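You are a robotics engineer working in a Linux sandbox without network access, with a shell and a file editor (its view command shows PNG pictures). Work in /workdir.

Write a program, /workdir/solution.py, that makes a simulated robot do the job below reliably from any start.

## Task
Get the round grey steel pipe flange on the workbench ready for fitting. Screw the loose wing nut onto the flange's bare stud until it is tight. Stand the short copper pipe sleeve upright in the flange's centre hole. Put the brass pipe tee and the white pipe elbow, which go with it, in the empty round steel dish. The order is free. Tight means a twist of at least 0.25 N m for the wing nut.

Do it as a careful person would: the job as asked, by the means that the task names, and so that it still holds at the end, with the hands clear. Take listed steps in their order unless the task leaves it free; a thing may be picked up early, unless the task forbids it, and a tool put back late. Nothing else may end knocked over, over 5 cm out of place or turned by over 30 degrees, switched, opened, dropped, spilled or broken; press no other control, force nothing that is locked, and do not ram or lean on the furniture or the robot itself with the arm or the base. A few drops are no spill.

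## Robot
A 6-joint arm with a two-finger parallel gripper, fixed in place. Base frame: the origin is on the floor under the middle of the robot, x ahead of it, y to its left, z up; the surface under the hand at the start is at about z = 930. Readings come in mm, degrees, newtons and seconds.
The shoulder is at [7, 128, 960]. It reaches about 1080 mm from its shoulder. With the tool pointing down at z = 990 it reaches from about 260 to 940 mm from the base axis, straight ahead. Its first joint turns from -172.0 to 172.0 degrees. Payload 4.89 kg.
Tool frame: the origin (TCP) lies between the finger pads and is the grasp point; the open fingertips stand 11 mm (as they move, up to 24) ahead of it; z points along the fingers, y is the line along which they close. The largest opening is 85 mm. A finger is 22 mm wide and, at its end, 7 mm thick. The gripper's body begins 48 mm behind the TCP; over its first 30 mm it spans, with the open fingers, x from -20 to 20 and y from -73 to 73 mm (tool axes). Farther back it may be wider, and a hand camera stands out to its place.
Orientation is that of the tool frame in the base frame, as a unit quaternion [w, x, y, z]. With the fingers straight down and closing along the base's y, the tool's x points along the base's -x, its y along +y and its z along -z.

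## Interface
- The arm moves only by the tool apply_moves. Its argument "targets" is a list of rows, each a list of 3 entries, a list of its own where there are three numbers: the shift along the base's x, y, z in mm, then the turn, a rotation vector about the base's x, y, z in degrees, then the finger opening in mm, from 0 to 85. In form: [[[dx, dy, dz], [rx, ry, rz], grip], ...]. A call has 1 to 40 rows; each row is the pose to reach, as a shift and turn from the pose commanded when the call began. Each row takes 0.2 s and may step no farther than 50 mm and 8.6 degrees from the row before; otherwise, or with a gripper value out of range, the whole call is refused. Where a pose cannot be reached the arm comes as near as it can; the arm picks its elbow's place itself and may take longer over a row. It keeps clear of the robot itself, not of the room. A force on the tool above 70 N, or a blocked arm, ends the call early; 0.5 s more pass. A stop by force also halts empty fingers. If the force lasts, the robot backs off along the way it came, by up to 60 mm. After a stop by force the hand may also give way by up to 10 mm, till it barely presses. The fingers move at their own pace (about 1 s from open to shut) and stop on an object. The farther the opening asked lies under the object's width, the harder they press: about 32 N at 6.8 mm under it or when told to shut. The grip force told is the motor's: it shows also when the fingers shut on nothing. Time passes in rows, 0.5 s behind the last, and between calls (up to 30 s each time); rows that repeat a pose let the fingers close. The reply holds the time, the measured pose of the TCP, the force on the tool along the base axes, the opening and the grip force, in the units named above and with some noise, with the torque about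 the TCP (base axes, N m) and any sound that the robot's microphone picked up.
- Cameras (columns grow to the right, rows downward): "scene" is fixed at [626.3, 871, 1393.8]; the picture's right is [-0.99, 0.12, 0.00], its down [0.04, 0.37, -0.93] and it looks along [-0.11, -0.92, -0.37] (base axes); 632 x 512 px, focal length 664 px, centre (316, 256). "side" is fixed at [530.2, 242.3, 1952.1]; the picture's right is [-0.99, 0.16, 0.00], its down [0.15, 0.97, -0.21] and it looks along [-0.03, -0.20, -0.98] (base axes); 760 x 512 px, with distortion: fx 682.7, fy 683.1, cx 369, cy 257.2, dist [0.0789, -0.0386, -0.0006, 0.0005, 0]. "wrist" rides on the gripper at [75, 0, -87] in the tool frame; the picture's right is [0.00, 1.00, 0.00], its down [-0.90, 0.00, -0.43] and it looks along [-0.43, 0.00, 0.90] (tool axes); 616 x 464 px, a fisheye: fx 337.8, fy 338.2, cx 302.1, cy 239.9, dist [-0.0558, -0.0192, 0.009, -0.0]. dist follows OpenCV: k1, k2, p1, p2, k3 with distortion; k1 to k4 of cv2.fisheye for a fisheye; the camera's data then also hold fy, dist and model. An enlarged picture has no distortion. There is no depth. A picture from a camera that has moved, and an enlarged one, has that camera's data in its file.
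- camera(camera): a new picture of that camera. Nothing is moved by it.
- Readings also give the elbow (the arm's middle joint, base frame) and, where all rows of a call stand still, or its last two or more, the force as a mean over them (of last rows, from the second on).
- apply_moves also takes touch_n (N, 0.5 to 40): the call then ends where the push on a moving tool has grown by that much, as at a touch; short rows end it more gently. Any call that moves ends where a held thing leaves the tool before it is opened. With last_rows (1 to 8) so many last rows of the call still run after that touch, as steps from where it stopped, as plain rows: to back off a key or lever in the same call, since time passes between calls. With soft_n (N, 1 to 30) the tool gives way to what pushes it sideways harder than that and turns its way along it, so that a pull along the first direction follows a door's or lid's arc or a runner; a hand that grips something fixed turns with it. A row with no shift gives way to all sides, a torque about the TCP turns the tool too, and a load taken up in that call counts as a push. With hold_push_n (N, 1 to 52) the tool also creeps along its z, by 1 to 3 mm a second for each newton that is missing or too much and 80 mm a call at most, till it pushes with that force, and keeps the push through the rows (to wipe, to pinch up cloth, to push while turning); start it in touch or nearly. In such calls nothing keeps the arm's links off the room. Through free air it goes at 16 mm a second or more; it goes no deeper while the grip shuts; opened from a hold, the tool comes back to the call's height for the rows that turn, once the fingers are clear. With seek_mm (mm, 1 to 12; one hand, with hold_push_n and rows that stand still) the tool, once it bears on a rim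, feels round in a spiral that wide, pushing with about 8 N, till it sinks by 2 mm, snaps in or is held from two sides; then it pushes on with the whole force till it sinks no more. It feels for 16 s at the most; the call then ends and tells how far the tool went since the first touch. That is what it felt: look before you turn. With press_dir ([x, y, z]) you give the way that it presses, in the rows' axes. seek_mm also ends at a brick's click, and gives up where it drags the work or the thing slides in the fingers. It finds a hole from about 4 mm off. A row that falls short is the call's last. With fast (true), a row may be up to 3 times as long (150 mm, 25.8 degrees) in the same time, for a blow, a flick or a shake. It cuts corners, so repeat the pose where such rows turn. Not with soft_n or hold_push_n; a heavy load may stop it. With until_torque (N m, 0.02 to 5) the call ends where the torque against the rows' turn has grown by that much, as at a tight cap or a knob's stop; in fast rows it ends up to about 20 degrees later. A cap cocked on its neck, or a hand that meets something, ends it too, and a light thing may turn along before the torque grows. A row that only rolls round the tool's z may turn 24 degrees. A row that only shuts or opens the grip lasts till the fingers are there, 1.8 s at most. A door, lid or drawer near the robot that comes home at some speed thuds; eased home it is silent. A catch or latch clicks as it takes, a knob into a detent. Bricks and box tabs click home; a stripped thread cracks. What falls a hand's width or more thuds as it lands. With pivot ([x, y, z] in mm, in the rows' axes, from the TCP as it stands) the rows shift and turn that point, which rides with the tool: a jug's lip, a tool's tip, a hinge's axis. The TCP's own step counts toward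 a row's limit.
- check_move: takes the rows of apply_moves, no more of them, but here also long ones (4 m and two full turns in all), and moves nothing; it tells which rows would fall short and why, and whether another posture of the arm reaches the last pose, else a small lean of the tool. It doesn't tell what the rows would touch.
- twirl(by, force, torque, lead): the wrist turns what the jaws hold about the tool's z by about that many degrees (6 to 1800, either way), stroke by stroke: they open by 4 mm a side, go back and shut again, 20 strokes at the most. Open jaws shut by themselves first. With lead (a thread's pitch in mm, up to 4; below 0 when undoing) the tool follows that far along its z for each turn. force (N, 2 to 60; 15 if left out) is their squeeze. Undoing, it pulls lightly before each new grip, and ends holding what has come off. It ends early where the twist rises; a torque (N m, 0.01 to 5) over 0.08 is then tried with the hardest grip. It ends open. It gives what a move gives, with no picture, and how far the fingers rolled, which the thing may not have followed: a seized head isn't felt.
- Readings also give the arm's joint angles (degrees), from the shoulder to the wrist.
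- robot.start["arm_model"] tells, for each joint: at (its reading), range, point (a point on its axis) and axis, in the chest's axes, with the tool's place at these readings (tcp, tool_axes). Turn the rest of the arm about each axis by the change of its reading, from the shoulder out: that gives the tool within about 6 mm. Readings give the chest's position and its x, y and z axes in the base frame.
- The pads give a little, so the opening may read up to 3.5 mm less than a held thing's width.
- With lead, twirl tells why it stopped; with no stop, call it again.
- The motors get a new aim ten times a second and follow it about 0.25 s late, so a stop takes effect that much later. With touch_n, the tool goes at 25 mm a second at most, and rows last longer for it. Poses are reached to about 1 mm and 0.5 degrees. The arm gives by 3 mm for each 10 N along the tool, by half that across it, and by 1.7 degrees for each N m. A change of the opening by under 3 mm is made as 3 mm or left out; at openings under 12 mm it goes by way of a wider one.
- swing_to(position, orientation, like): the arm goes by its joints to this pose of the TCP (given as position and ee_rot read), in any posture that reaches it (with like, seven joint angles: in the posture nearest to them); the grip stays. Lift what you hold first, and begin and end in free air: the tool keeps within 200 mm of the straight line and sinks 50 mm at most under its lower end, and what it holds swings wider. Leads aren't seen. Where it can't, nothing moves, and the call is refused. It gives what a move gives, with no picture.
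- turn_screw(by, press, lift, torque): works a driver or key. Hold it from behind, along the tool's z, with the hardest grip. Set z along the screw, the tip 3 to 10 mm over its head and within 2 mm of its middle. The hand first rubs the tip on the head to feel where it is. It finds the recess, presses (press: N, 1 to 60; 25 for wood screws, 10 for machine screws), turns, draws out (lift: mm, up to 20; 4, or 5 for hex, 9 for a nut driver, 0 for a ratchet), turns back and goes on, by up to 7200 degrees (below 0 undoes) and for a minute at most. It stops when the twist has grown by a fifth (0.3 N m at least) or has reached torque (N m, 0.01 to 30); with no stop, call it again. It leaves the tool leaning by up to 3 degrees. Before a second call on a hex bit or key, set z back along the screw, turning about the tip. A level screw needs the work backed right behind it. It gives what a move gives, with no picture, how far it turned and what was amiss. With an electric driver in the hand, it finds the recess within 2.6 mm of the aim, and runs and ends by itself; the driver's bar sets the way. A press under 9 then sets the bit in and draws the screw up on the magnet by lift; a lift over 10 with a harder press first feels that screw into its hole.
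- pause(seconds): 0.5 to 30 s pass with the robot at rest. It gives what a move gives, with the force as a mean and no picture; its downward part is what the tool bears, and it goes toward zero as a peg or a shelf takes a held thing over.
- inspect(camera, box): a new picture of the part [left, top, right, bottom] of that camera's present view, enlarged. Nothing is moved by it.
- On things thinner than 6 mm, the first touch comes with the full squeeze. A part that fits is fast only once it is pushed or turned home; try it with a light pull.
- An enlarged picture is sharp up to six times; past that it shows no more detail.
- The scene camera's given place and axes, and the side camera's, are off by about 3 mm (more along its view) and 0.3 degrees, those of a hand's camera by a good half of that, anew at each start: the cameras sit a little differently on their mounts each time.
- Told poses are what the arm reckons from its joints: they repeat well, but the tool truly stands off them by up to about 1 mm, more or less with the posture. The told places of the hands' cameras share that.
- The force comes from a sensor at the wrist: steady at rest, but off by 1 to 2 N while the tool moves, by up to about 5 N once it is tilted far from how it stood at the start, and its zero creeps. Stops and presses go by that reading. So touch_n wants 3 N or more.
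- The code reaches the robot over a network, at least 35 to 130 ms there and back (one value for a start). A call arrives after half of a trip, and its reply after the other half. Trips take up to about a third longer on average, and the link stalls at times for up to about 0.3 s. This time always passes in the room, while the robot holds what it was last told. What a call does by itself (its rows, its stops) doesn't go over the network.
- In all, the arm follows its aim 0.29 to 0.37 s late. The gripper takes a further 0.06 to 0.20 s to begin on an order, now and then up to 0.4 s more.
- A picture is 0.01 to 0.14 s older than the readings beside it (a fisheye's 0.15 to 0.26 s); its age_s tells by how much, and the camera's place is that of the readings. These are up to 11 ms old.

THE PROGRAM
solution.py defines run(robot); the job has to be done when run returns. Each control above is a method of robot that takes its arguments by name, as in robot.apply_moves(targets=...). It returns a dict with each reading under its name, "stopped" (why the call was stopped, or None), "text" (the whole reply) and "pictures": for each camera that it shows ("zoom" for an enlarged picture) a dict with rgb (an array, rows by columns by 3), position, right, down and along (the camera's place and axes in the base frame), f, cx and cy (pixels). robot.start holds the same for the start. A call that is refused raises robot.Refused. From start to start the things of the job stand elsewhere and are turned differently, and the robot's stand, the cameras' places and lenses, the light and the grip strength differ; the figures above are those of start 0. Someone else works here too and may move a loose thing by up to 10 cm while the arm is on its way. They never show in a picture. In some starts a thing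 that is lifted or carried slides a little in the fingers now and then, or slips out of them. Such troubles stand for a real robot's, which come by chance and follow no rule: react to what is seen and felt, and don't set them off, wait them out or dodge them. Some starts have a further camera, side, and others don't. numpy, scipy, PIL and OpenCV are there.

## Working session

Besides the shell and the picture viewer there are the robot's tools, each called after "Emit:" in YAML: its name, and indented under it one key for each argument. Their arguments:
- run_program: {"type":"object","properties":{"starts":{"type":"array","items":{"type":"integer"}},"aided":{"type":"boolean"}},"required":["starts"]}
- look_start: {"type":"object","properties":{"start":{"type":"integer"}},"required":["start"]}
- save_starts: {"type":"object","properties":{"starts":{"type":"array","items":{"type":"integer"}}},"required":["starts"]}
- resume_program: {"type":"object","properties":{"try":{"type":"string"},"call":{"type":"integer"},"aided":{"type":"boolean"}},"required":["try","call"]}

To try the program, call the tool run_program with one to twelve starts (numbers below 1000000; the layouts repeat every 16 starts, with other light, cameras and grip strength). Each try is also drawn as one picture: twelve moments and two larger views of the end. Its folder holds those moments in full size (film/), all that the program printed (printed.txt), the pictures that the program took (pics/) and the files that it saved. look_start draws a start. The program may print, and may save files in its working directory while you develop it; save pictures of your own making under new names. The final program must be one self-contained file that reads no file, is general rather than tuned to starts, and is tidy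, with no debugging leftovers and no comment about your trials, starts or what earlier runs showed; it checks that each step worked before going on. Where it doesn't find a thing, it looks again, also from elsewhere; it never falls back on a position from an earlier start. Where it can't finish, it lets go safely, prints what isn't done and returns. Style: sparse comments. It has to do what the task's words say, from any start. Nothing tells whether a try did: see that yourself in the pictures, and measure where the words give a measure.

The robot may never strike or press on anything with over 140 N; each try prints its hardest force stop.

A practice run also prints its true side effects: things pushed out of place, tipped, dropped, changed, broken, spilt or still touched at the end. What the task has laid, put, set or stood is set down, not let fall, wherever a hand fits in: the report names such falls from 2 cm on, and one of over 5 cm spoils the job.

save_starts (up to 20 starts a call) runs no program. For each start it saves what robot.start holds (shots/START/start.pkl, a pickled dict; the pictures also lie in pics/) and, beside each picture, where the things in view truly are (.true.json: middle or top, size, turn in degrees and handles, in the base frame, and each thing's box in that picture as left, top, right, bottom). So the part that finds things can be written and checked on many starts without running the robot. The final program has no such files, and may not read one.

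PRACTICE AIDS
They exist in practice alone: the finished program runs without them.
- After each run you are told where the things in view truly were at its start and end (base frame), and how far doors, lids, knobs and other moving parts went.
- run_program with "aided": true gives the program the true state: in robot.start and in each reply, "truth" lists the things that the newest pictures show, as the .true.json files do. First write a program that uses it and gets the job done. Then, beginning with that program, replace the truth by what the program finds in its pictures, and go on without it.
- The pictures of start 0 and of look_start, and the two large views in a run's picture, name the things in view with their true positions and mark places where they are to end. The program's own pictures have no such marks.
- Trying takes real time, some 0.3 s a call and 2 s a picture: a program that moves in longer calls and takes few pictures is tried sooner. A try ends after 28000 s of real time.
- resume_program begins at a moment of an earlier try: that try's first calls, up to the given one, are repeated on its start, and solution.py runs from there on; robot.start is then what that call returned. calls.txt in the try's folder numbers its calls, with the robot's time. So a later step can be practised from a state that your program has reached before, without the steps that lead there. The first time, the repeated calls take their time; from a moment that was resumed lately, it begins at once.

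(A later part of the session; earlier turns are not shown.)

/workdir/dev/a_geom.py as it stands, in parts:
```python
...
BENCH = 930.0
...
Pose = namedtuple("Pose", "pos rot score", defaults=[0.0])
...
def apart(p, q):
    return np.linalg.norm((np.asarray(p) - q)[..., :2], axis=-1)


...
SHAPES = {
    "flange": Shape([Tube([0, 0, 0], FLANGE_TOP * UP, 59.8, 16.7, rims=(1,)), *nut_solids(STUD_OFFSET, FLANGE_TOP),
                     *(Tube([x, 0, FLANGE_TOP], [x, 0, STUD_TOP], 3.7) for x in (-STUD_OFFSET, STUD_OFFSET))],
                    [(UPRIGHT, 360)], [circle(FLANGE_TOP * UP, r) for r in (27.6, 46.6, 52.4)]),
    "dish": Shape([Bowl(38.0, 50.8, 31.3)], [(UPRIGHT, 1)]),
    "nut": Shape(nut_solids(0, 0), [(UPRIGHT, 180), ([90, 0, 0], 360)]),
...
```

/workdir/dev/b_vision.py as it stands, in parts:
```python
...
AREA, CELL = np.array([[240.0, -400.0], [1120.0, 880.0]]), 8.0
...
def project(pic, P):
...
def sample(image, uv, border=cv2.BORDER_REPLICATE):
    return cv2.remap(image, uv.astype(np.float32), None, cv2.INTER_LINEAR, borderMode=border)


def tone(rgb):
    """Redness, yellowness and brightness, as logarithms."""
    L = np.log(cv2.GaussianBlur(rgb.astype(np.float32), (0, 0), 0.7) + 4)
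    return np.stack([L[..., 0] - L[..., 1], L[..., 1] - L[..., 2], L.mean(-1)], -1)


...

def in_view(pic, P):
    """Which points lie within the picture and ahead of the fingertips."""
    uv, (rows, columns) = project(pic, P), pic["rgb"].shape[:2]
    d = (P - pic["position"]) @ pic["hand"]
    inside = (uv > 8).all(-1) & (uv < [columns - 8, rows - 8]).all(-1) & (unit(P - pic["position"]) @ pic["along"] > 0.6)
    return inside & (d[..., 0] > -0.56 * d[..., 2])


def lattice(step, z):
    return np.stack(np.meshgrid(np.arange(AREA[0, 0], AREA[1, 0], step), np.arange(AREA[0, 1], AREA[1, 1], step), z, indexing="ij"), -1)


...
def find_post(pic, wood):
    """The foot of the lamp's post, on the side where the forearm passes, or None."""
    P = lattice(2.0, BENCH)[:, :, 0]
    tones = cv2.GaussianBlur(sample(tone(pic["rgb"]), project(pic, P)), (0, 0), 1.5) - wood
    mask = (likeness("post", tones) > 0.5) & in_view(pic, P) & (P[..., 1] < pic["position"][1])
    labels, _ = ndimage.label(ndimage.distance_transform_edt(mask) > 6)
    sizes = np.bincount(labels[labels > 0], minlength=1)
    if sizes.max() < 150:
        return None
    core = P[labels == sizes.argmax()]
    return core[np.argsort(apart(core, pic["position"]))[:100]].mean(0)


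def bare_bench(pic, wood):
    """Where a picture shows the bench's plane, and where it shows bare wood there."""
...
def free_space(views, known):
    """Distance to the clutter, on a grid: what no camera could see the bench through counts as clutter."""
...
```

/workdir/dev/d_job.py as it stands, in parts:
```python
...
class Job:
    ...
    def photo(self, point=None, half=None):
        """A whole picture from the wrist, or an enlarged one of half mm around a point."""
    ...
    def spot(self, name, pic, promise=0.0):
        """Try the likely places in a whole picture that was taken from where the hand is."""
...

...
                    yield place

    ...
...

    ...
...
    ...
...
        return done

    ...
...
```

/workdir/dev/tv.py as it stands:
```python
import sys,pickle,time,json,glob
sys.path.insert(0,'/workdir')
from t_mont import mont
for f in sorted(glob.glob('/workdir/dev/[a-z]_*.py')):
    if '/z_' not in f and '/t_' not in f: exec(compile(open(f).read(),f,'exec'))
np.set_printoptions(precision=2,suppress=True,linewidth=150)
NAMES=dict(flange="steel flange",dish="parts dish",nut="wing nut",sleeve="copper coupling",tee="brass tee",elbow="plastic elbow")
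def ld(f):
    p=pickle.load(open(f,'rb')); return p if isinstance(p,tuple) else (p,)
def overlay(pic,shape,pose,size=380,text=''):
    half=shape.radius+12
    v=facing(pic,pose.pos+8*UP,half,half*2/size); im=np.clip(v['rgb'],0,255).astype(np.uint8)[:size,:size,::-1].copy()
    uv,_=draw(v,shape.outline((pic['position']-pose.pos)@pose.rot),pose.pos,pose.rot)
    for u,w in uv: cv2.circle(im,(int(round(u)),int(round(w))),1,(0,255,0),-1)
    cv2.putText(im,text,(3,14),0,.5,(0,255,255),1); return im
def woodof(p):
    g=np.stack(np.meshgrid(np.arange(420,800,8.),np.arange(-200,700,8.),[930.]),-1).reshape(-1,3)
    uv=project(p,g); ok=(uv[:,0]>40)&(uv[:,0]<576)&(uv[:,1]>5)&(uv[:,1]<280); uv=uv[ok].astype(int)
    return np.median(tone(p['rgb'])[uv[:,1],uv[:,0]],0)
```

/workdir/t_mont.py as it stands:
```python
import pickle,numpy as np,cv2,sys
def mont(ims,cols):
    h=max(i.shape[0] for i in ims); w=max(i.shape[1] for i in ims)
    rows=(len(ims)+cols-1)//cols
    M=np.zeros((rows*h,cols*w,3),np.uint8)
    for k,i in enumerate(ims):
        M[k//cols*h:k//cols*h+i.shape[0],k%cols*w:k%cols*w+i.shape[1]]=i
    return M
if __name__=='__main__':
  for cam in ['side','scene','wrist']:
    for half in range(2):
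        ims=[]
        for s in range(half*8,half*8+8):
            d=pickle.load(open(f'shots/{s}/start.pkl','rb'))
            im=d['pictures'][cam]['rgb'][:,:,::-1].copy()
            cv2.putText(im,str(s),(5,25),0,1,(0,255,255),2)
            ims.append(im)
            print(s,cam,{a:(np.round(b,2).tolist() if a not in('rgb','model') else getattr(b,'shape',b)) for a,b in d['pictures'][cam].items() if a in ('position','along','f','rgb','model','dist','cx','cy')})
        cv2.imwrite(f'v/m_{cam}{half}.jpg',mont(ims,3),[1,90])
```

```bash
        return any(self.identify(name, point, 20) for value, point in candidates(pic, name, self.wood) if value > promise)

    def outlooks(self):
        for k, x in enumerate((480, 630, 780)):
            for y in (100, 270, 440, 610)[::(-1) ** k] + (-70,) * (k == 2):
                options = [np.array([x, y, BENCH + 260, 0.5 * bearing([x, y]), pitch]) for pitch in (0, 10, 20, 30)]
                place = next((p for p in options if skeleton(p, 85)[0] > 0), None)
                if place is not None:
                    yield place

    def survey(self, names):
        """Pass over the bench, looking for the named things and mapping the clutter."""
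        wanted, mapping = list(names), self.space is None
        for place in self.outlooks():
            if mapping and self.wood is None:
                start = self.arm.place
                self.move(np.r_[start[0], max(start[1], place[1]), start[2:]], place, opening=85)
            elif not mapping and (not wanted or self.strain(place, 85) > 50):
                continue
            else:
                self.travel(place, 85)
            pic = self.photo()
            if self.wood is None:
                P = lattice(CELL, BENCH)[:, :, 0]
                near = in_view(pic, P) & (apart(P, place) < 250)
                self.wood = np.median(sample(tone(pic["rgb"]), project(pic, P))[near], 0)
                self.post = find_post(pic, self.wood)
            if mapping:
                self.views.append((pic["position"], *bare_bench(pic, self.wood)))
            wanted = [n for n in wanted if not self.spot(n, pic, PROMISE[n] if mapping else 0.0)]
        if mapping:
            self.space = free_space(self.views, self.things)
        return not wanted

    def viewpoint(self, point, distance=105.0, yaws=None):
        yaws = wrap(YAWS) if yaws is None else yaws
        places = [np.r_[at(point, BENCH + 12) - frame(yaw, pitch) @ [60, 0, distance], yaw, pitch]
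                  for yaw in yaws for pitch in (0, 12, 24, 36, -15)]
        return self.easiest(places, [abs(p[4]) + 0.1 * abs(p[3]) for p in places], 40)

    def locate(self, name):
        """Look closely at a thing; if it is not where it was, look around, and then everywhere."""
        for search in ("near", "all", None):
            if name in self.things:
                self.travel(self.viewpoint(self.things[name].pos))
                if self.identify(name, self.things[name].pos, 20):
                    return self.things[name]
            if search == "near" and name in self.things:
                for distance in (105.0, 210.0):
                    self.travel(self.viewpoint(self.things[name].pos, distance), 85)
                    if self.spot(name, self.photo()):
                        break
            elif search == "all" and not self.survey([name]):
                break
        raise Setback(f"the {name} was not found")

    def calibrate(self):
        """Find how far the camera sits from its told place, from three sides of the flange."""
        flange, rows, found = self.locate("flange"), [], []
        middle = bearing(flange.pos - BASE)
        for offset in (-90, 0, 80):
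            self.travel(self.viewpoint(flange.pos, yaws=middle + offset * np.array([1.0, 0.75, 0.5])))
            pic = self.photo(at(flange.pos, BENCH + FLANGE_TOP), 78)
            pose = max(match(pic, SHAPES["flange"], flange.pos, BENCH, 10, [flange.rot]), key=lambda p: p.score)
            pose = refine(pic, SHAPES["flange"], pose, (X, Y, 3 * unit(pose.pos - pic["position"])), pixels=(1.0, 0.5, 0.25, 0.2))
            rows.append(np.c_[X, Y, -pic["hand"]])
            found.append(pose.pos - BENCH * UP)
        rows, found = np.concatenate(rows), np.concatenate(found)
        solution = np.linalg.lstsq(rows, found, rcond=None)[0]
        if np.abs(rows @ solution - found).max() > 2.0:
            raise Setback("the flange did not stay put")
        self.lens_error = solution[2:]

    # Moving

    def gap(self, balls, skip=()):
        """The clearance of balls from the known things."""
        gaps = [SHAPES[n].distance((balls[..., :3] - p.pos) @ p.rot) - balls[..., 3] for n, p in self.things.items() if n not in skip]
        return np.min(gaps, 0).min(-1) if gaps else np.inf

    def strain(self, place, width, room=5.0, skip=None):
        """Zero for an easy place; it grows near the arm's limits, the post, the clutter and known things."""
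        slack, balls = skeleton(place, width)
        if self.post is not None:
            slack = min(slack + EASE, (apart(balls, self.post + 10 * X) - balls[:, 3]).min() - 28) - EASE
        cost = 2 * max(0.0, -slack) + 50 * max(0.0, -slack - 15)
        if self.space is not None:
            cells = (balls[:, :3] - [*AREA[0], BENCH + CELL / 2]) / CELL
            over = np.maximum(0, cells[:, 2] - self.space.shape[2]) * CELL
            clear = np.hypot(np.maximum(0, ndimage.map_coordinates(self.space, cells.T, order=1, mode="nearest")), over) - balls[:, 3]
            cost += 2 * max(0.0, room - clear.min())
        if skip is not None:
            cost += 10 * max(0.0, 2 - self.gap(balls, skip)) + 10 * max(0.0, BENCH + 8 - (balls[:42, 2] - balls[:42, 3]).min())
        return cost

    def easiest(self, places, costs, width, **options):
        best, least = None, np.inf
        for k in np.argsort(costs, kind="stable"):
            if costs[k] >= least:
                break
            cost = costs[k] + self.strain(places[k], width, **options)
            if cost < least:
                best, least = places[k], cost
        return best

    def move(self, *waypoints, **options):
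        """A move that should meet nothing, and lose nothing."""
        done = self.arm.go(*waypoints, **options)
        self.check_hold()
        if not done and "touch_n" not in options:
            raise Setback("the hand was stopped on its way")
        return done

    def check_hold(self):
        if self.hold and (self.arm.now["grip_width"] < 0.4 * self.hold.width or "left the tool" in (self.arm.now["stopped"] or "")):
            name = self.hold.name
            self.things[name], self.hold = self.held(), None
            self.robot.pause(seconds=2)
            raise Setback(f"the {name} slipped out")

    def held(self):
        hand = self.arm.pose
        return Pose(hand.pos + hand.rot @ self.hold.pos, hand.rot @ self.hold.rot)

    def travel(self, goal, opening=None):
        """Go up, across and down, by the easiest way; what is held is carried low."""
        start, width = self.arm.place, self.hold.width if self.hold else max(self.arm.opening, opening or 0)
        if np.abs(goal - start).max() < 2:
            return self.move(goal, opening=opening)
        floor = max(start[2], goal[2], 0 if self.hold else BENCH + 95)
        vias = [None] + [np.array(v) for v in product(range(430, 800, 70), range(-110, 600, 70))]
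        routes = []
        for lift, via in product((0, 25, 60, 120), vias):
            ends = [np.r_[p[:2], floor + lift, p[3:]] for p in (start, goal)]
            corners = ends if via is None else [ends[0], np.r_[via, ends[0][2:]], np.r_[via, ends[1][2:]], ends[1]]
            length = sum(apart(a, b) for a, b in zip(corners, corners[1:]))
            routes.append((0.05 * length + (1.0 if self.hold else 0.1) * lift + (via is not None), corners))
        best, least = None, np.inf
        spare = max(self.strain(p, width, 15) for p in (start, goal))
        for cost, corners in sorted(routes, key=lambda r: r[0]):
            if cost + spare >= least:
                break
            worst = spare
            for place in (p for a, b in zip(corners, corners[1:]) for p in [a, *between(a, b, 30, 20)]):
                worst = max(worst, self.strain(place, width, 15))
                if cost + worst >= least:
                    break
            else:
                best, least = corners, cost + worst
        if least > 600:
            raise Setback("there is no safe way there")
        self.move(*best, goal, step=22 if self.hold else 40, opening=opening)

    def with_part_at(self, point, yaw, pitch):
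        return np.r_[point - frame(yaw, pitch) @ self.hold.pos, yaw, pitch]

    def with_part_over(self, point, height, yaw, pitch):
        """The place at which the held part's lowest point is at a height."""
        depth = SHAPES[self.hold.name].depth(frame(yaw, pitch) @ self.hold.rot)
        return self.with_part_at(at(point, height + depth), yaw, pitch)

    # Picking up and putting down

    def plan_grasp(self, name, pose):
        lying = name in ("nut", "sleeve") and pose.rot[2, 2] < 0.8
        floor = pose.pos[2] - SHAPES[name].depth(pose.rot)
        options = []
        for grip, side in product(GRIPS["lying " * lying + name], (-1, 1)):
            across, point = side * pose.rot @ grip.across, pose.pos + pose.rot @ grip.point
            yaw = wrap(bearing(across) - 90)
            if abs(across[2]) > 0.45:
                continue
            if not lying:
                pitches = [(p, p) for p in (0, 10, -10, 20, -20, 30, -30)]
            else:
                pitches = [(40, -50), (30, -60), (-50, 40), (-60, 30)]
                if name == "nut":
                    pitches = pitches[:2] if pose.rot[:, 2] @ heading(yaw) < 0 else pitches[2:]
            for (pitch, then), extra in product(pitches, (0,) if lying else (0, 3)):
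                ahead = frame(yaw, pitch)[:, 2]
                z = max(point[2] - 6, floor + 1.2 + 11 * abs(np.sin(np.radians(pitch)))) + extra
                place = np.r_[point + ahead * ((z - point[2]) / ahead[2] - tip_ahead(grip.width)), yaw, pitch]
                cost = grip.bias + 4 * extra + 0.05 * abs(yaw) + abs(then if lying else pitch) + 20 * (pitch != 0 and name in ("nut", "sleeve"))
                cost += self.strain(place, grip.width + 14, skip=[name]) + self.strain(raised(place, 45), grip.width + 14)
                options.append((cost, place, grip.width, then))
        if not options or min(o[0] for o in options) > 600:
            raise Setback(f"the {name} cannot be gripped where it lies")
        return min(options, key=lambda o: o[0])[1:]

    def pick(self, name):
        pose = self.things[name]
        for _ in range(3):
            place, width, then = self.plan_grasp(name, pose)
            self.travel(np.r_[place[:3] - 40 * frame(*place[3:])[:, 2] + 10 * UP, place[3:]], width + 14)
            before, pose = pose, self.identify(name, pose.pos, 12, least=0.35)
            if pose is None:
                raise Setback(f"the {name} has moved")
            if apart(pose.pos, before.pos) < 4 and abs(pose.rot[2, 2] - before.rot[2, 2]) < 0.3:
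                break
        else:
            raise Setback(f"the {name} does not lie still")
        if name == "sleeve" or np.trace(pose.rot.T @ before.rot) < 2.9:
            pose = pose._replace(rot=before.rot)
        shift = turn(wrap(bearing(pose.rot @ before.rot[0]) ) * UP)
        place = np.r_[at(pose.pos, before.pos[2]) + shift @ (place[:3] - before.pos), place[3] + bearing(shift[:, 0]), place[4]]
        approach = frame(*place[3:])[:, 2]
        self.move(np.r_[place[:3] - 26 * approach, place[3:]], rest=0)
        if not self.move(place, step=5, touch_n=5) and np.linalg.norm(self.arm.pose.pos - place[:3]) > 3.5:
            raise Setback(f"the fingers met something beside the {name}")
        felt = self.arm.grip(0)
        if abs(felt - width) > 5:
            self.arm.grip(width + 14)
            raise Setback(f"the {name} was not gripped properly")
        hand = self.arm.pose
        self.hold = Hold(name, (pose.pos - hand.pos) @ hand.rot * [1, 1, 1], hand.rot.T @ pose.rot, felt, then)
        del self.things[name]
        self.move(raised(self.arm.place, max(10.0, CARRY_HEIGHT - pose.pos[2] + SHAPES[name].depth(pose.rot))), step=15, rest=0)

    def let_go(self, spread=8.0):
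        name, width = self.hold.name, self.hold.width
        self.things[name], self.hold = self.held(), None
        self.arm.grip(width + spread)
        place = self.arm.place
        back = np.r_[place[:3] - 25 * frame(*place[3:])[:, 2], place[3:]]
        self.move(back, raised(back, 30), step=10, rest=0)

    def park(self):
        """Set the held part down on a free patch of the bench, the right way up."""
        here, pitch = self.held().pos, self.hold.pitch
        points = lattice(3 * CELL, BENCH).reshape(-1, 3)
        room = np.minimum(self.space[::3, ::3, 0].ravel(), self.gap(np.c_[points + 8 * UP, np.zeros(len(points))][:, None]))
        easy = np.array([560.0, 250.0])
        costs = 0.1 * apart(points, here) + 0.5 * np.maximum(0, apart(points, np.r_[easy, 0]) - 180) + 2 * np.maximum(0, 65 - room)
        options = [(costs[k] + 0.03 * abs(yaw - self.arm.place[3]), points[k], yaw) for k in np.argsort(costs)[:25] for yaw in YAWS]
        places = [self.with_part_over(point, BENCH, yaw, pitch) for _, point, yaw in options]
        place = self.easiest(places, [o[0] for o in options], self.hold.width + 8, room=12.0, skip=[])
        self.travel(raised(place, CARRY_HEIGHT - BENCH))
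        self.move(raised(place, 12), step=15, rest=0)
        self.move(raised(place, -3), step=3, touch_n=4)
        self.let_go(12.0)

    def fetch_upright(self, name):
        """Take a part from straight above, first standing it up or shifting it if that is needed."""
        self.pick(name)
        if abs(self.arm.place[4]) > 5:
            self.park()
            self.locate(name)
            self.pick(name)
        if abs(self.arm.place[4]) > 5:
            raise Setback(f"the {name} could not be taken from above")

    def confirm(self, name):
        if not self.identify(name, self.things[name].pos, 14, least=0.35):
            raise Setback(f"the {name} has moved")

    # The dish

    def dish_place(self, yaws=YAWS, tilts=(0, 8, 16, 24, -8, -16)):
        """Where to open the hand in the dish: low, clear of the wall and the other part, and leaving room."""
        hold, dish = self.hold, self.things["dish"].pos
        skin = SHAPES[hold.name].skin[::2] @ hold.rot.T + hold.pos
        balls = np.r_[np.c_[skin, np.zeros(len(skin))], finger_balls(hold.width + 6)]
        offsets = np.array([(x, y, z) for x, y, z in product(range(-24, 25, 3), range(-24, 25, 3), (0, 6, 12)) if np.hypot(x, y) < 25])
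        others = [n for n in self.things if n != "dish" and self.inside("dish", self.things[n].pos, 50)]
        skip = [n for n in self.things if n not in others + ["dish"]]
        places, costs = [], []
        for yaw, tilt in product(yaws, tilts):
            rot = frame(yaw, hold.pitch + tilt)
            around = np.c_[(balls[:, :3] - hold.pos) @ rot.T, balls[:, 3]]
            centres = dish + offsets + (2.5 - (around[:, 2] - around[:, 3]).min()) * UP
            if self.strain(self.with_part_at(centres[len(centres) // 2], yaw, hold.pitch + tilt), hold.width) > 600:
                continue
            gaps = self.gap(around + np.c_[centres, np.zeros(len(centres))][:, None], skip)
            cost = 6 * np.maximum(0, 1.5 - gaps) + offsets[:, 2] - (np.minimum(gaps, 4) if others else 0.8 * apart(offsets, 0))
            places.append(self.with_part_at(centres[cost.argmin()], yaw, hold.pitch + tilt))
            costs.append(cost.min() + 0.4 * abs(tilt) + 0.03 * abs(yaw) + self.strain(raised(places[-1], 40), hold.width))
        if not places:
            raise Setback("the dish is out of reach")
        return self.easiest(places, costs, hold.width + 6)

    def stow(self, name):
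        self.locate("dish")
        if self.is_done(name):
            return
        self.pick(name)
        dish, place = self.things["dish"].pos, self.dish_place()
        hover = self.with_part_over(dish, CARRY_HEIGHT, *place[3:])
        self.travel(np.r_[place[:2], hover[2:]])
        self.confirm("dish")
        place[:3] += self.things["dish"].pos - dish
        self.move(np.r_[place[:2], hover[2] - 8, place[3:]], step=10, rest=0)
        self.move(raised(place, -1), step=4, touch_n=4)
        if self.arm.pose.pos[2] > place[2] + 22:
            self.move(hover, step=10)
            raise Setback(f"the {name} met something above the dish")
        self.let_go(6.0)

    # The flange

    def hover_over_flange(self, point, yaws, costs):
        places = [self.with_part_over(point, CARRY_HEIGHT, wrap(yaw), 0) for yaw in yaws]
        self.travel(self.easiest(places, costs, self.hold.width))
        self.confirm("flange")

    def check_slide(self):
        """See how the held part sits between the fingers now."""
        shape, hand, pose = SHAPES[self.hold.name], self.arm.pose, self.held()
        pic = dict(self.photo(pose.pos, 32), obscured=False)
        x, y, z = hand.rot.T
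        level = max(match(pic, shape, pose.pos, pose.pos[2] - shape.depth(pose.rot), 9, [pose.rot]), key=lambda p: p.score)
        if level.score < 0.5 or abs((level.pos - pose.pos) @ x) > 1.0:
            starts = [Pose(p, turn(a * y) @ pose.rot) for a in (-12, -6, 0, 6, 12)
                      for p in (level.pos, pose.pos + 0.5 * (level.pos - pose.pos) - 0.7 * ((level.pos - pose.pos) @ x) * z)]
            level = max((refine(pic, shape, s, (x, y, z), (y,), (0.5, 0.25, 0.12), 0.002) for s in starts), key=lambda p: p.score)
        if level.score < 0.35:
            raise Setback(f"the {self.hold.name} has shifted in the fingers")
        self.hold = self.hold._replace(pos=(level.pos - hand.pos) @ hand.rot, rot=hand.rot.T @ level.rot)
        return float(np.degrees(np.arctan2(self.hold.rot[0, 2], -self.hold.rot[2, 2])))

    def slip_nut_on(self):
        self.fetch_upright("nut")
        offsets = np.arange(-180, 180, 20)
        self.hover_over_flange(self.stud(), bearing(self.stud() - self.things["flange"].pos) + offsets, 0.1 * np.abs(offsets))
        pitch = self.check_slide()
        if abs(pitch) > 15:
            raise Setback("the nut has tilted in the fingers")
        top = self.with_part_at(at(self.stud(), BENCH + STUD_TOP), self.arm.place[3], pitch)
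        self.move(raised(top, 4), step=3, angle=3)
        self.move(raised(top, -20), step=3, touch_n=4)
        if self.arm.pose.pos[2] > top[2] - 9:
            self.arm.send([self.arm.place] * 3, hold_push_n=8, seek_mm=4)
            self.check_hold()
        if self.arm.pose.pos[2] > top[2] - 6:
            self.move(raised(top, 8), step=3)
            raise Setback("the nut did not go onto the stud")
        self.nut_on = True
        self.let_go(12.0)

    def twist(self):
        return self.arm.now["torque"][2]

    def screw(self):
        """Push the wings round with the fingertips standing on the hub, half a turn at a time."""
        stud, wings = self.stud(), bearing(self.things["nut"].rot[:, 0])
        seated = BENCH + FLANGE_TOP + HUB_HEIGHT + tip_ahead(FORK)
        high, low = bearing(stud - BASE) + [100, -135]
        play = np.degrees(np.arcsin((FORK - 3.5) / 22))
        level, first = seated + 9, None
        for stroke in range(32):
            place = np.r_[at(stud, level + 13), high - (high - wings) % 180, 0]
            if stroke:
                self.move(np.r_[place[:3], self.arm.place[3:]], place, angle=20, opening=FORK)
            else:
                self.travel(place, FORK)
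            zero = self.twist()
            if self.move(np.r_[at(stud, seated - 4), place[3:]], step=3, touch_n=4) or self.arm.pose.pos[2] > level + 2.5:
                raise Setback("the fingers missed the nut's hub")
            level = self.arm.pose.pos[2]
            first = first or level
            near = level < seated + 2.5
            if self.arm.go(np.r_[self.arm.place[:3], low, 0], angle=8 if near else 12, rest=0, hold_push_n=25 if near else 5, until_torque=0.15):
                if stroke == 7 and level > first - 1.5 and not near:
                    raise Setback("the thread did not catch")
            elif not near:
                self.arm.go(self.arm.place + [0, 0, 0, 100, 0], angle=12, rest=0, hold_push_n=3)
                raise Setback("the nut jammed before its seat")
            elif self.tighten(zero, low - 15):
                self.tight = True
                return self.move(raised(self.arm.place, 40), step=10)
            wings = self.arm.place[3] + play
        raise Setback("the nut did not become tight")

    def tighten(self, zero, limit):
        """Turn on in small steps, pressing the flange to the bench so that it stays, then ease off."""
        push, twists = 28.0, [0.0]
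        while twists[-1] < TIGHT and self.arm.place[3] > limit and len(twists) < 40:
            if len(twists) > 3 and 0.15 < twists[-1] < twists[-3] + 0.01:
                if push > 45:
                    break
                push += 6
            self.arm.send([self.arm.place - [0, 0, 0, 3, 0]] * 3, hold_push_n=push)
            twists.append(self.twist() - zero)
        for _ in range(6):
            if self.twist() - zero < 0.08:
                break
            self.arm.send([self.arm.place + [0, 0, 0, 2, 0]] * 3, hold_push_n=push)
        return max(twists) > 0.8 * TIGHT

    def fasten(self, name):
        self.locate("flange")
        self.nut_on = apart(self.locate(name).pos, self.stud()) < 4
        if not self.nut_on:
            return self.slip_nut_on()
        self.locate("flange")
        self.screw()

    def seat(self, name):
        self.locate("flange")
        if self.is_done(name):
            return
        self.fetch_upright(name)
        offsets = np.array([0, 180, 20, -20, 160, 200, 45, -45, 135, 225])
        yaws = wrap(bearing(self.things["flange"].rot[:, 0]) + offsets)
        self.hover_over_flange(self.things["flange"].pos, yaws, np.abs(wrap(offsets, 180)) + 0.05 * np.abs(yaws))
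        pitch = np.clip(self.check_slide(), -10, 10)
        place = self.with_part_over(self.things["flange"].pos, BENCH, self.arm.place[3], pitch)
        lowest = BENCH + FLANGE_TOP + 0.5 + tip_ahead(self.hold.width)
        self.move(raised(place, FLANGE_TOP + 14), step=8)
        self.move(np.r_[place[:2], max(place[2] - 2, lowest), place[3:]], step=3, touch_n=4)
        if self.arm.pose.pos[2] > place[2] + 9:
            self.move(raised(place, CARRY_HEIGHT - BENCH), step=10)
            raise Setback("the sleeve did not go into the hole")
        self.let_go(8.0)

    # The whole

    def is_done(self, name):
        pose = self.locate(name)
        if name == "nut":
            return self.tight and apart(pose.pos, self.stud()) < 4
        if name == "sleeve":
            return self.inside("flange", pose.pos, 10) and pose.rot[2, 2] > 0.9
        return self.inside("dish", pose.pos, 42)

    def recover(self):
        """Come to an empty hand that is clear of the bench."""
        if self.hold:
            try:
                self.park()
            except Setback:
                pass
        if self.hold:
            self.arm.go(self.with_part_over(self.held().pos, BENCH - 2, *self.arm.place[3:]), step=4, touch_n=4)
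            self.things[self.hold.name], width, self.hold = self.held(), self.hold.width, None
            self.arm.grip(width + 12)
        self.arm.go(raised(self.arm.place, max(0.0, BENCH + 95 - self.arm.place[2])), step=10)

    def attempt(self, step, *arguments):
        try:
            return step(*arguments)
        except (Setback, self.robot.Refused) as trouble:
            print(f"Setback: {trouble}.")
            self.recover()
            return False

    def finish(self, name):
        step = {"nut": self.fasten, "sleeve": self.seat}.get(name, self.stow)
        for _ in range(10):
            self.attempt(step, name)
            if self.attempt(self.is_done, name):
                return True
        return False


PROMISE = {"flange": 1.5, "dish": 1.5, "nut": 1.2, "sleeve": 0.35, "tee": 0.35, "elbow": 0.25}
TASKS = {"elbow": "the elbow is not in the dish", "tee": "the tee is not in the dish",
         "nut": "the wing nut is not tight on the stud", "sleeve": "the sleeve does not stand in the flange"}


def run(robot):
    job = Job(robot)
    job.survey(SHAPES)
    for _ in range(3):
        if job.lens_error is None:
            job.attempt(job.calibrate)
    left = [name for name in TASKS if not job.finish(name)]
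    job.recover()
    print("Not done: " + "; ".join(TASKS[name] for name in left) + "." if left else "All done.")
E
cat > dev/z_debug.py <<'E'


import pickle as _pk, time as _tm
np.set_printoptions(precision=1, suppress=True, linewidth=200)
_N = dict(flange="steel flange", dish="parts dish", nut="wing nut", sleeve="copper coupling", tee="brass tee", elbow="plastic elbow")
_S = dict(truth=[], n=0, log=open("log.txt", "w"))
def _log(*a):
    print(*a, file=_S["log"], flush=True)
class _Spy:
    def __init__(s, r): s.r = r; s.start = r.start; s.Refused = r.Refused; s.calls = 0
    def __getattr__(s, k):
        def f(**kw):
            out = getattr(s.r, k)(**kw); s.calls += 1
            if "truth" in out and out["truth"]: _S["truth"] = out["truth"]
            if k == "apply_moves" and (out["stopped"] or "hold_push_n" in kw):
                _log("   #%d t%.0f" % (s.calls, out["time_s"]), {a: b for a, b in kw.items() if a != "targets"}, np.array(out["position"]), "F", np.array(out["force"]), "Tz %.2f" % out["torque"][2], "w", out["grip_width"], (out["stopped"] or "")[:70], [l for l in out["text"].split("\n") if "sound" in l] or "")
            return out
        return f
def _wrap(name, show=None):
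    old = getattr(Job, name)
    def new(self, *a, **k):
        if not show: _log("#%d t%.0f %s" % (self.robot.calls, self.arm.now["time_s"], name), *[x for x in a if isinstance(x, str)])
        t = _tm.process_time()
        try: out = old(self, *a, **k)
        except Setback as e:
            if not show: _log("  !!", name, e)
            raise
        if show: show(self, out, a, _tm.process_time() - t)
        return out
    setattr(Job, name, new)
def _near(name, pos):
    c = [o for o in _S["truth"] if o["name"] == _N[name]]
    return min(c, key=lambda o: apart(o["centre"], pos)) if c else None
_match, _photo = match, Job.photo
def match(*a, **k):
    out = _match(*a, **k); _S.setdefault("poses", []).extend(out); return out
def _ph(self, *a, **k):
    p = _photo(self, *a, **k); _S["pic"] = p; _S["poses"] = []; _S["n"] += 1
    _pk.dump((p, dict(self.things), self.hold and tuple(self.hold), self.wood) if False else (p, {n: tuple(v) for n, v in self.things.items()}, self.wood), open("p%03d.pkl" % _S["n"], "wb"))
    return p
Job.photo = _ph
def _ident(self, out, a, dt):
    best = out or max(_S["poses"], key=lambda p: p.score, default=None)
    if best is None: return _log("  id", a[0], "nothing")
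    o = _near(a[0], best.pos)
    _log("  id p%03d" % _S["n"], a[0], "OK" if out else "no", best.pos, "yaw %.0f up %.1f s %.2f c %.2f" % (bearing(best.rot[:, 0]), best.rot[2, 2], best.score, colour_share(_S["pic"], a[0], best, self.wood)),
         *(["err", (best.pos - o["centre"])[:2], "tilt", o.get("tilt")] if o and out else []))
_wrap("identify", _ident)
_wrap("plan_grasp", lambda s, o, a, dt: _log("  grasp", o, "%.1fs" % dt))
_wrap("dish_place", lambda s, o, a, dt: _log("  dish place", o, o[:2] - s.things["dish"].pos[:2], "%.1fs" % dt))
def _slide(s, o, a, dt):
    t = _near(s.hold.name, s.held().pos)
    _log("  slide p%03d" % _S["n"], s.hold.pos, "pitch %.1f" % o, "s %.2f" % max(p.score for p in _S["poses"]), *(["err", s.held().pos - t["centre"], "tilt", t["tilt"]] if t else []))
_wrap("check_slide", _slide)
_wrap("calibrate", lambda s, o, a, dt: _log("  lens", s.lens_error, "post", s.post))
_wrap("travel", lambda s, o, a, dt: dt > 1 and _log("  travel cpu %.1f" % dt, a[0]))
for _n in ("survey", "pick", "park", "stow", "slip_nut_on", "screw", "tighten", "seat", "let_go"): _wrap(_n)
_run = run
def run(robot):
    _run(_Spy(robot))
E
cat > dev/build.sh <<'E'
#!/bin/sh
cd /workdir; cat dev/a_geom.py dev/b_vision.py dev/c_arm.py dev/d_job.py > solution.py
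for f in "$@"; do cat dev/z_$f.py >> solution.py; done
python -c "import ast;ast.parse(open('solution.py').read())"; wc -l solution.py
E
chmod +x dev/build.sh; sed -i "s/if not f.endswith(('t_col.py','z_debug.py')) and '\/t_' not in f/if '\/z_' not in f and '\/t_' not in f/" dev/tv.py; dev/build.sh debug
cat > dev/t_post.py <<'E'
exec(open('/workdir/dev/tv.py').read())
for s in (1,2,3,4):
    p,m,T=ld(f'runs/009_start{s}/survey0.pkl'); p=dict(p,hand=Rotation.from_quat(np.roll(m['ee_rot'],-1)).as_matrix())
    print(find_post(p,woodof(p)),T['drafting lamp post']['pivot'])
print(np.array(list(Job.outlooks(None))))
E
python dev/t_post.py
```

```text
{930.0} {(np.float64(-0.0), np.float64(0.0), np.float64(960.0))}
<class 'dict'> {'at': [7.88, 1.92, 0.0, 80.92, 82.82, 90.02, 7.89], 'range': [[-170.0, 170.0], [-95.0, 112.0], [0.0, 0.0], [2.0, 164.0], [-66.0, 273.0], [-170.0, 170.0], [-175.0, 175.0]], 'point': [[60.0, 0.0, 0.0], [41.1, 136.7, 0.0], [41.1, 136.7, 0.0], [73.2, 8.9, 424.8], [458.4, 62.2, 473.6], [441.0, 188.0, 473.6], [540.1, 201.7, 373.6]], 'axis': [[0.0, 0.0, 1.0], [-0.137, 0.9906, 0.0], [0.0, 0.0, 0.0], [-0.137, 0.9906, 0.0], [
1093 solution.py
None [375.0, -220.0, 930.0]
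None [425.0, -270.0, 930.0]
None [325.0, -220.0, 930.0]
[ 428.22 -275.04  930.  ] [425.0, -220.0, 930.0]
[[ 480.    100.   1190.      5.88    0.  ]
 [ 480.    270.   1190.     14.68    0.  ]
 [ 480.    440.   1190.     21.26    0.  ]
 [ 480.    610.   1190.     25.9     0.  ]
 [ 630.    610.   1190.     22.04   20.  ]
 [ 630.    440.   1190.     17.47    0.  ]
 [ 630.    270.   1190.     11.6     0.  ]
 [ 630.    100.   1190.      4.51    0.  ]
 [ 780.    100.   1190.      3.65    0.  ]
 [ 780.    270.   1190.      9.55   10.  ]
 [ 780.    440.   1190.     14.71   20.  ]
 [ 780.    -70.   1190.     -2.56    0.  ]]
```

```bash
cd /workdir && python - <<'E'
s=open('dev/b_vision.py').read()
s=s.replace('''def in_view(pic, P):''','''def in_view(pic, P, spread=53.0):''').replace('''@ pic["along"] > 0.6)''','''@ pic["along"] > np.cos(np.radians(spread)))''')
s=s.replace('''& in_view(pic, P) & (P[..., 1] < pic["position"][1])''','''& in_view(pic, P, 60.0) & (P[..., 1] < pic["position"][1])''')
s=s.replace("sizes.max() < 150","sizes.max() < 60").replace('''[:100]].mean(0)''','''[:50]].mean(0)''')
open('dev/b_vision.py','w').write(s)
s=open('dev/d_job.py').read()
old=s[s.index("    def survey(self, names):"):s.index("    def viewpoint(")]
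new='''    def first_look(self):
        """Move out over the bench, away from the forearm's side, and learn the wood's tone and the post's place."""
        start, place = self.arm.place, np.array([480, 100, BENCH + 260, -25, 0])
        self.move(np.r_[start[0], max(start[1], place[1]), start[2:]], place, opening=85)
        pic, P = self.photo(), lattice(CELL, BENCH)[:, :, 0]
        near = in_view(pic, P) & (apart(P, place[:3] + 60 * X) < 200)
        self.wood = np.median(sample(tone(pic["rgb"]), project(pic, P))[near], 0)
        self.post = find_post(pic, self.wood)

    def survey(self, names):
        """Pass over the bench till the named things are found; the first pass also maps the clutter."""
        wanted, mapping = list(names), self.space is None
        for place in self.outlooks():
            if (wanted or mapping) and self.strain(place, 85) < 50:
                self.travel(place, 85)
                pic = self.photo()
                wanted = [n for n in wanted if not self.spot(n, pic, PROMISE[n] if mapping else 0.0)]
                if mapping:
                    self.views.append((pic["position"], *bare_bench(pic, self.wood)))
        if mapping:
            self.space = free_space(self.views, self.things)
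        return not wanted

'''
s=s.replace(old,new).replace("    job.survey(SHAPES)","    job.first_look()\n    job.survey(SHAPES)")
s=s.replace("apart(P, place[:3] + 60 * X)","apart(P, place[:3] + 60 * X)")
open('dev/d_job.py','w').write(s)
s=open('dev/a_geom.py').read()
s=s.replace("return np.linalg.norm((np.asarray(p) - q)[..., :2], axis=-1)","return np.linalg.norm(np.asarray(p)[..., :2] - np.asarray(q)[..., :2], axis=-1)")
open('dev/a_geom.py','w').write(s)
s=open('dev/d_job.py').read()
s=s.replace("apart(offsets, 0))","apart(offsets, [0, 0]))").replace("apart(points, np.r_[easy, 0])","apart(points, easy)")
open('dev/d_job.py','w').write(s)
E
python dev/t_post.py | head -4; dev/build.sh debug
```

```text
[ 382.92 -269.12  930.  ] [375.0, -220.0, 930.0]
[ 388.04 -280.36  930.  ] [425.0, -270.0, 930.0]
None [325.0, -220.0, 930.0]
[ 411.56 -269.12  930.  ] [425.0, -220.0, 930.0]
1093 solution.py
```

Emit:
run_program:
  starts: [3]
  aided: true

```text
start 3: the program crashed; ended at 148 s after 81 calls; force stops 0; side effects: none; picture: runs/012_start3/film.png
truly, at the start (base frame, mm): steel flange middle [637.0, 249.0, 950.0], turned -120.0 degrees; copper coupling middle [527.0, 345.0, 940.0], turned -98.0 degrees; plastic elbow middle [421.0, 103.0, 940.0], turned 105.0 degrees; parts dish middle [810.0, 20.0, 946.0], turned -180.0 degrees; brass tee middle [435.0, 496.0, 938.0], turned 70.0 degrees; wing nut middle [490.0, 250.0, 940.0], turned -180.0 degrees
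truly, at the end (base frame, mm): steel flange middle [637.0, 249.0, 950.0], turned -120.0 degrees; copper coupling middle [527.0, 345.0, 940.0], turned -98.0 degrees; plastic elbow middle [809.0, 2.0, 946.0], turned 137.0 degrees; parts dish middle [809.0, 22.0, 946.0], turned -179.0 degrees; brass tee middle [800.0, 38.0, 942.0], turned 120.0 degrees; wing nut middle [619.0, 218.0, 955.0], turned -120.0 degrees; wing nut middle [490.0, 250.0, 940.0], turned -180.0 degrees; bulb tester switch middle [738.0, 280.0, 958.0], turned to -0.0 degrees (shut 0.0, open 50.0); bulb tester middle [810.0, 280.0, 986.0], turned -90.0 degrees; cross-head screwdriver middle [630.0, 460.0, 942.0], turned -85.0 degrees; water pump pliers middle [649.0, -51.0, 938.0], turned -120.0 degrees; bulb tester cord middle [919.0, 206.0, 1012.0]; light bulb middle [910.0, 80.0, 989.0], turned 180.0 degrees; bulb stand middle [910.0, 80.0, 952.0], turned -180.0 degrees; right wood screw middle [720.0, 660.0, 975.0], slid to 0.0 (shut 0.0, open 20.0)
truly, parts that move: drafting lamp post turns from -60 (shut) to 60 (open) degrees: 0 at the start, 0 to 0 on the way, 0 at the end; drafting lamp switch turns from 0 (shut) to 50 (open) degrees: -0 at the start, -0 to -0 on the way, -0 at the end; bulb tester switch turns from 0 (shut) to 50 (open) degrees: -0 at the start, -0 to -0 on the way, -0 at the end; right wood screw slides from 0 (shut) to 20 (open) mm: 0 at the start, 0 to 0 on the way, 0 at the end; middle wood screw slides from 0 (shut) to 20 (open) mm: 0 at the start, 0 to 0 on the way, 0 at the end; left wood screw slides from 0 (shut) to 20 (open) mm: 0 at the start, 0 to 0 on the way, 0 at the end; cordless screwdriver bit turns from 0 (shut) to 360 (open) degrees: -0 at the start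, -0 to -0 on the way, -0 at the end; cordless screwdriver trigger slides from 0 (shut) to 4 (open) mm: -0 at the start, -0 to -0 on the way, -0 at the end
Traceback (most recent call last):
  File "solution.py", line 1093, in run
    _run(_Spy(robot))
    ~~~~^^^^^^^^^^^^^
  File "solution.py", line 1031, in run
    left = [name for name in TASKS if not job.finish(name)]
                                          ~~~~~~~~~~^^^^^^
  File "solution.py", line 1013, in finish
    self.attempt(step, name)
    ~~~~~~~~~~~~^^^^^^^^^^^^
  File "solution.py", line 1004, in attempt
    return step(*arguments)
  File "solution.py", line 957, in fasten
    return self.slip_nut_on()
           ~~~~~~~~~~~~~~~~^^
  File "solution.py", line 1057, in new
    try: out = old(self, *a, **k)
               ~~~^^^^^^^^^^^^^^^
  File "solution.py", line 885, in slip_nut_on
    self.fetch_upright("nut")
    ~~~~~~~~~~~~~~~~~~^^^^^^^
  File "solution.py", line 808, in fetch_upright
    self.pick(name)
    ~~~~~~~~~^^^^^^
  File "solution.py", line 1057, in new
    try: out = old(self, *a, **k)
               ~~~^^^^^^^^^^^^^^^
  File "solution.py", line 757, in pick
    place, width, then = self.plan_grasp(name, pose)
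                         ~~~~~~~~~~~~~~~^^^^^^^^^^^^
  File "solution.py", line 1057, in new
    try: out = old(self, *a, **k)
               ~~~^^^^^^^^^^^^^^^
  File "solution.py", line 732, in plan_grasp
    for grip, side in product(GRIPS["lying " * lying + name], (-1, 1)):
                                    ~~~~~~~~~^~~~~~~
TypeError: can't multiply sequence by non-int of type 'numpy.bool'
```

```bash
cd /workdir && sed -i 's/GRIPS\["lying " \* lying + name\]/GRIPS["lying " + name if lying else name]/' dev/d_job.py && cat runs/012_start3/log.txt | cut -c1-170; cat runs/012_start3/printed.txt | head -5
cat > dev/t_space.py <<'E'
exec(open('/workdir/dev/tv.py').read())
ims=[]
for d in sys.argv[1:]:
    D=[ld(f) for f in sorted(glob.glob(d+'/p*.pkl'))]
    W=[x for x in D if x[0].get('model')=='fisheye'][1:13]; wood=W[0][2]
    known={n:Pose(*v) for n,v in D[[i for i,x in enumerate(D) if x is W[-1]][0]+2][1].items()}
    views=[(p['position'],*bare_bench(p,wood)) for p,_,_ in W]
    t=time.time(); sp=free_space(views,known); print(time.time()-t)
    H=((sp<0)*(np.arange(sp.shape[2])+1)*CELL).max(2)
    floor=lattice(2.0,BENCH)[:,:,0]; best=np.full(floor.shape[:2],1e9); im=np.zeros(floor.shape,np.uint8)
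    for (p,_,_),v in zip(W,views):
        dd=np.where(v[1],apart(floor,p['position']),1e9); m=dd<best; best[m]=dd[m]; im[m]=sample(p['rgb'],project(p,floor))[m]
    ims+=[im[:,:,::-1].copy(),cv2.resize(cv2.applyColorMap((H*255/160).clip(0,255).astype(np.uint8),cv2.COLORMAP_JET),(640,440),interpolation=0)]
cv2.imwrite('v/a.jpg',mont(ims,2))
E
python dev/t_space.py runs/012_start3
```

```text
#2 t4 survey
  id p003 nut OK [489.4 251.5 930. ] yaw 0 up 1.0 s 0.60 c 0.49 err [-0.6  1.5] tilt 0
  id p004 sleeve OK [526.6 347.  940.5] yaw -4 up 1.0 s 0.77 c 1.00 err [-0.4  2. ] tilt 0
  id p005 tee OK [439.2 497.1 937.9] yaw 70 up 1.0 s 0.79 c 0.71 err [4.2 1.1] tilt 0
  id p006 elbow OK [420.1 103.3 940.1] yaw -165 up 1.0 s 0.70 c 0.77 err [-0.9  0.3] tilt 0
  id p009 flange OK [636.4 249.3 930. ] yaw -119 up 1.0 s 0.66 c 0.84 err [-0.6  0.3] tilt 0
  id p015 dish no [637.  237.9 928. ] yaw 1 up 1.0 s 0.28 c 0.89
  id p017 dish OK [810.3  20.4 928. ] yaw 2 up 1.0 s 0.70 c 0.88 err [0.3 0.4] tilt 0
  id p021 flange OK [636.8 249.6 930. ] yaw -120 up 1.0 s 0.71 c 0.92 err [-0.2  0.6] tilt 0
  lens [ 0.4 -0.8  0.7] post [ 320.3 -282.8  930. ]
#41 t60 stow elbow
  id p025 dish OK [809.5  20.7 928. ] yaw 1 up 1.0 s 0.53 c 0.93 err [-0.5  0.7] tilt 0
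  id p026 elbow OK [420.4 102.1 940.1] yaw -165 up 1.0 s 0.67 c 0.77 err [-0.6 -0.9] tilt 0
#45 t70 pick elbow
  grasp (array([424. , 108.4, 957.4, -29.9,   0. ]), 27.0, 0) 0.1s
  id p027 elbow OK [420.6 102.  940.1] yaw -165 up 1.0 s 0.66 c 0.77 err [-0.4 -1. ] tilt 0
  dish place [809.8  13.1 958.1   0.    0. ] [ 0.3 -7.6] 0.5s
  id p028 dish OK [810.1  20.4 928. ] yaw -1 up 1.0 s 0.70 c 0.86 err [0.1 0.4] tilt 0
   #55 t94 {'touch_n': 4} [810.3  13.  962. ] F [-0.1  0.2  0.7] Tz -0.02 w 26.5 stopped in row 11: the force on the tool changed by as much as was ask 
#55 t94 let_go
  id p029 elbow OK [809.7   6.3 942.1] yaw -134 up 1.0 s 0.51 c 0.52 err [-0.3 -0.7] tilt 0
#59 t100 stow tee
  id p030 dish OK [809.5  20.  928. ] yaw -1 up 1.0 s 0.51 c 1.00 err [-0.5  0. ] tilt 0
  id p031 tee OK [439.4 494.2 937.9] yaw 70 up 1.0 s 0.79 c 0.97 err [ 4.4 -1.8] tilt 0
#63 t108 pick tee
  grasp (array([434. , 496.1, 955.1,  70.1,   0. ]), 27.2, 0) 0.1s
  id p032 tee OK [439.6 494.5 937.9] yaw 70 up 1.0 s 0.82 c 0.98 err [ 4.6 -1.5] tilt 0
  dish place [798.5  38.4 955.7 120.    0. ] [-11.   18.4] 0.9s
  id p033 dish OK [810.   20.6 928. ] yaw 1 up 1.0 s 0.55 c 0.83 err [-0.   0.6] tilt 0
   #73 t133 {'touch_n': 4} [799.3  39.  959.1] F [0.7 0.  1.7] Tz -0.03 w 26.9 stopped in row 11: the force on the tool changed by as much as was ask 
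#73 t133 let_go
  id p034 tee OK [804.3  41.3 939.9] yaw 120 up 1.0 s 0.73 c 1.00 err [4.3 3.3] tilt 0
  id p035 flange OK [636.5 248.9 930. ] yaw -120 up 1.0 s 0.74 c 0.94 err [-0.5 -0.1] tilt 0
  id p036 nut OK [489.6 250.1 930. ] yaw -0 up 1.0 s 0.76 c 0.93 err [-0.4  0.1] tilt 0
#81 t148 slip_nut_on
#81 t148 pick nut
Traceback (most recent call last):
0.2448410987854004
```

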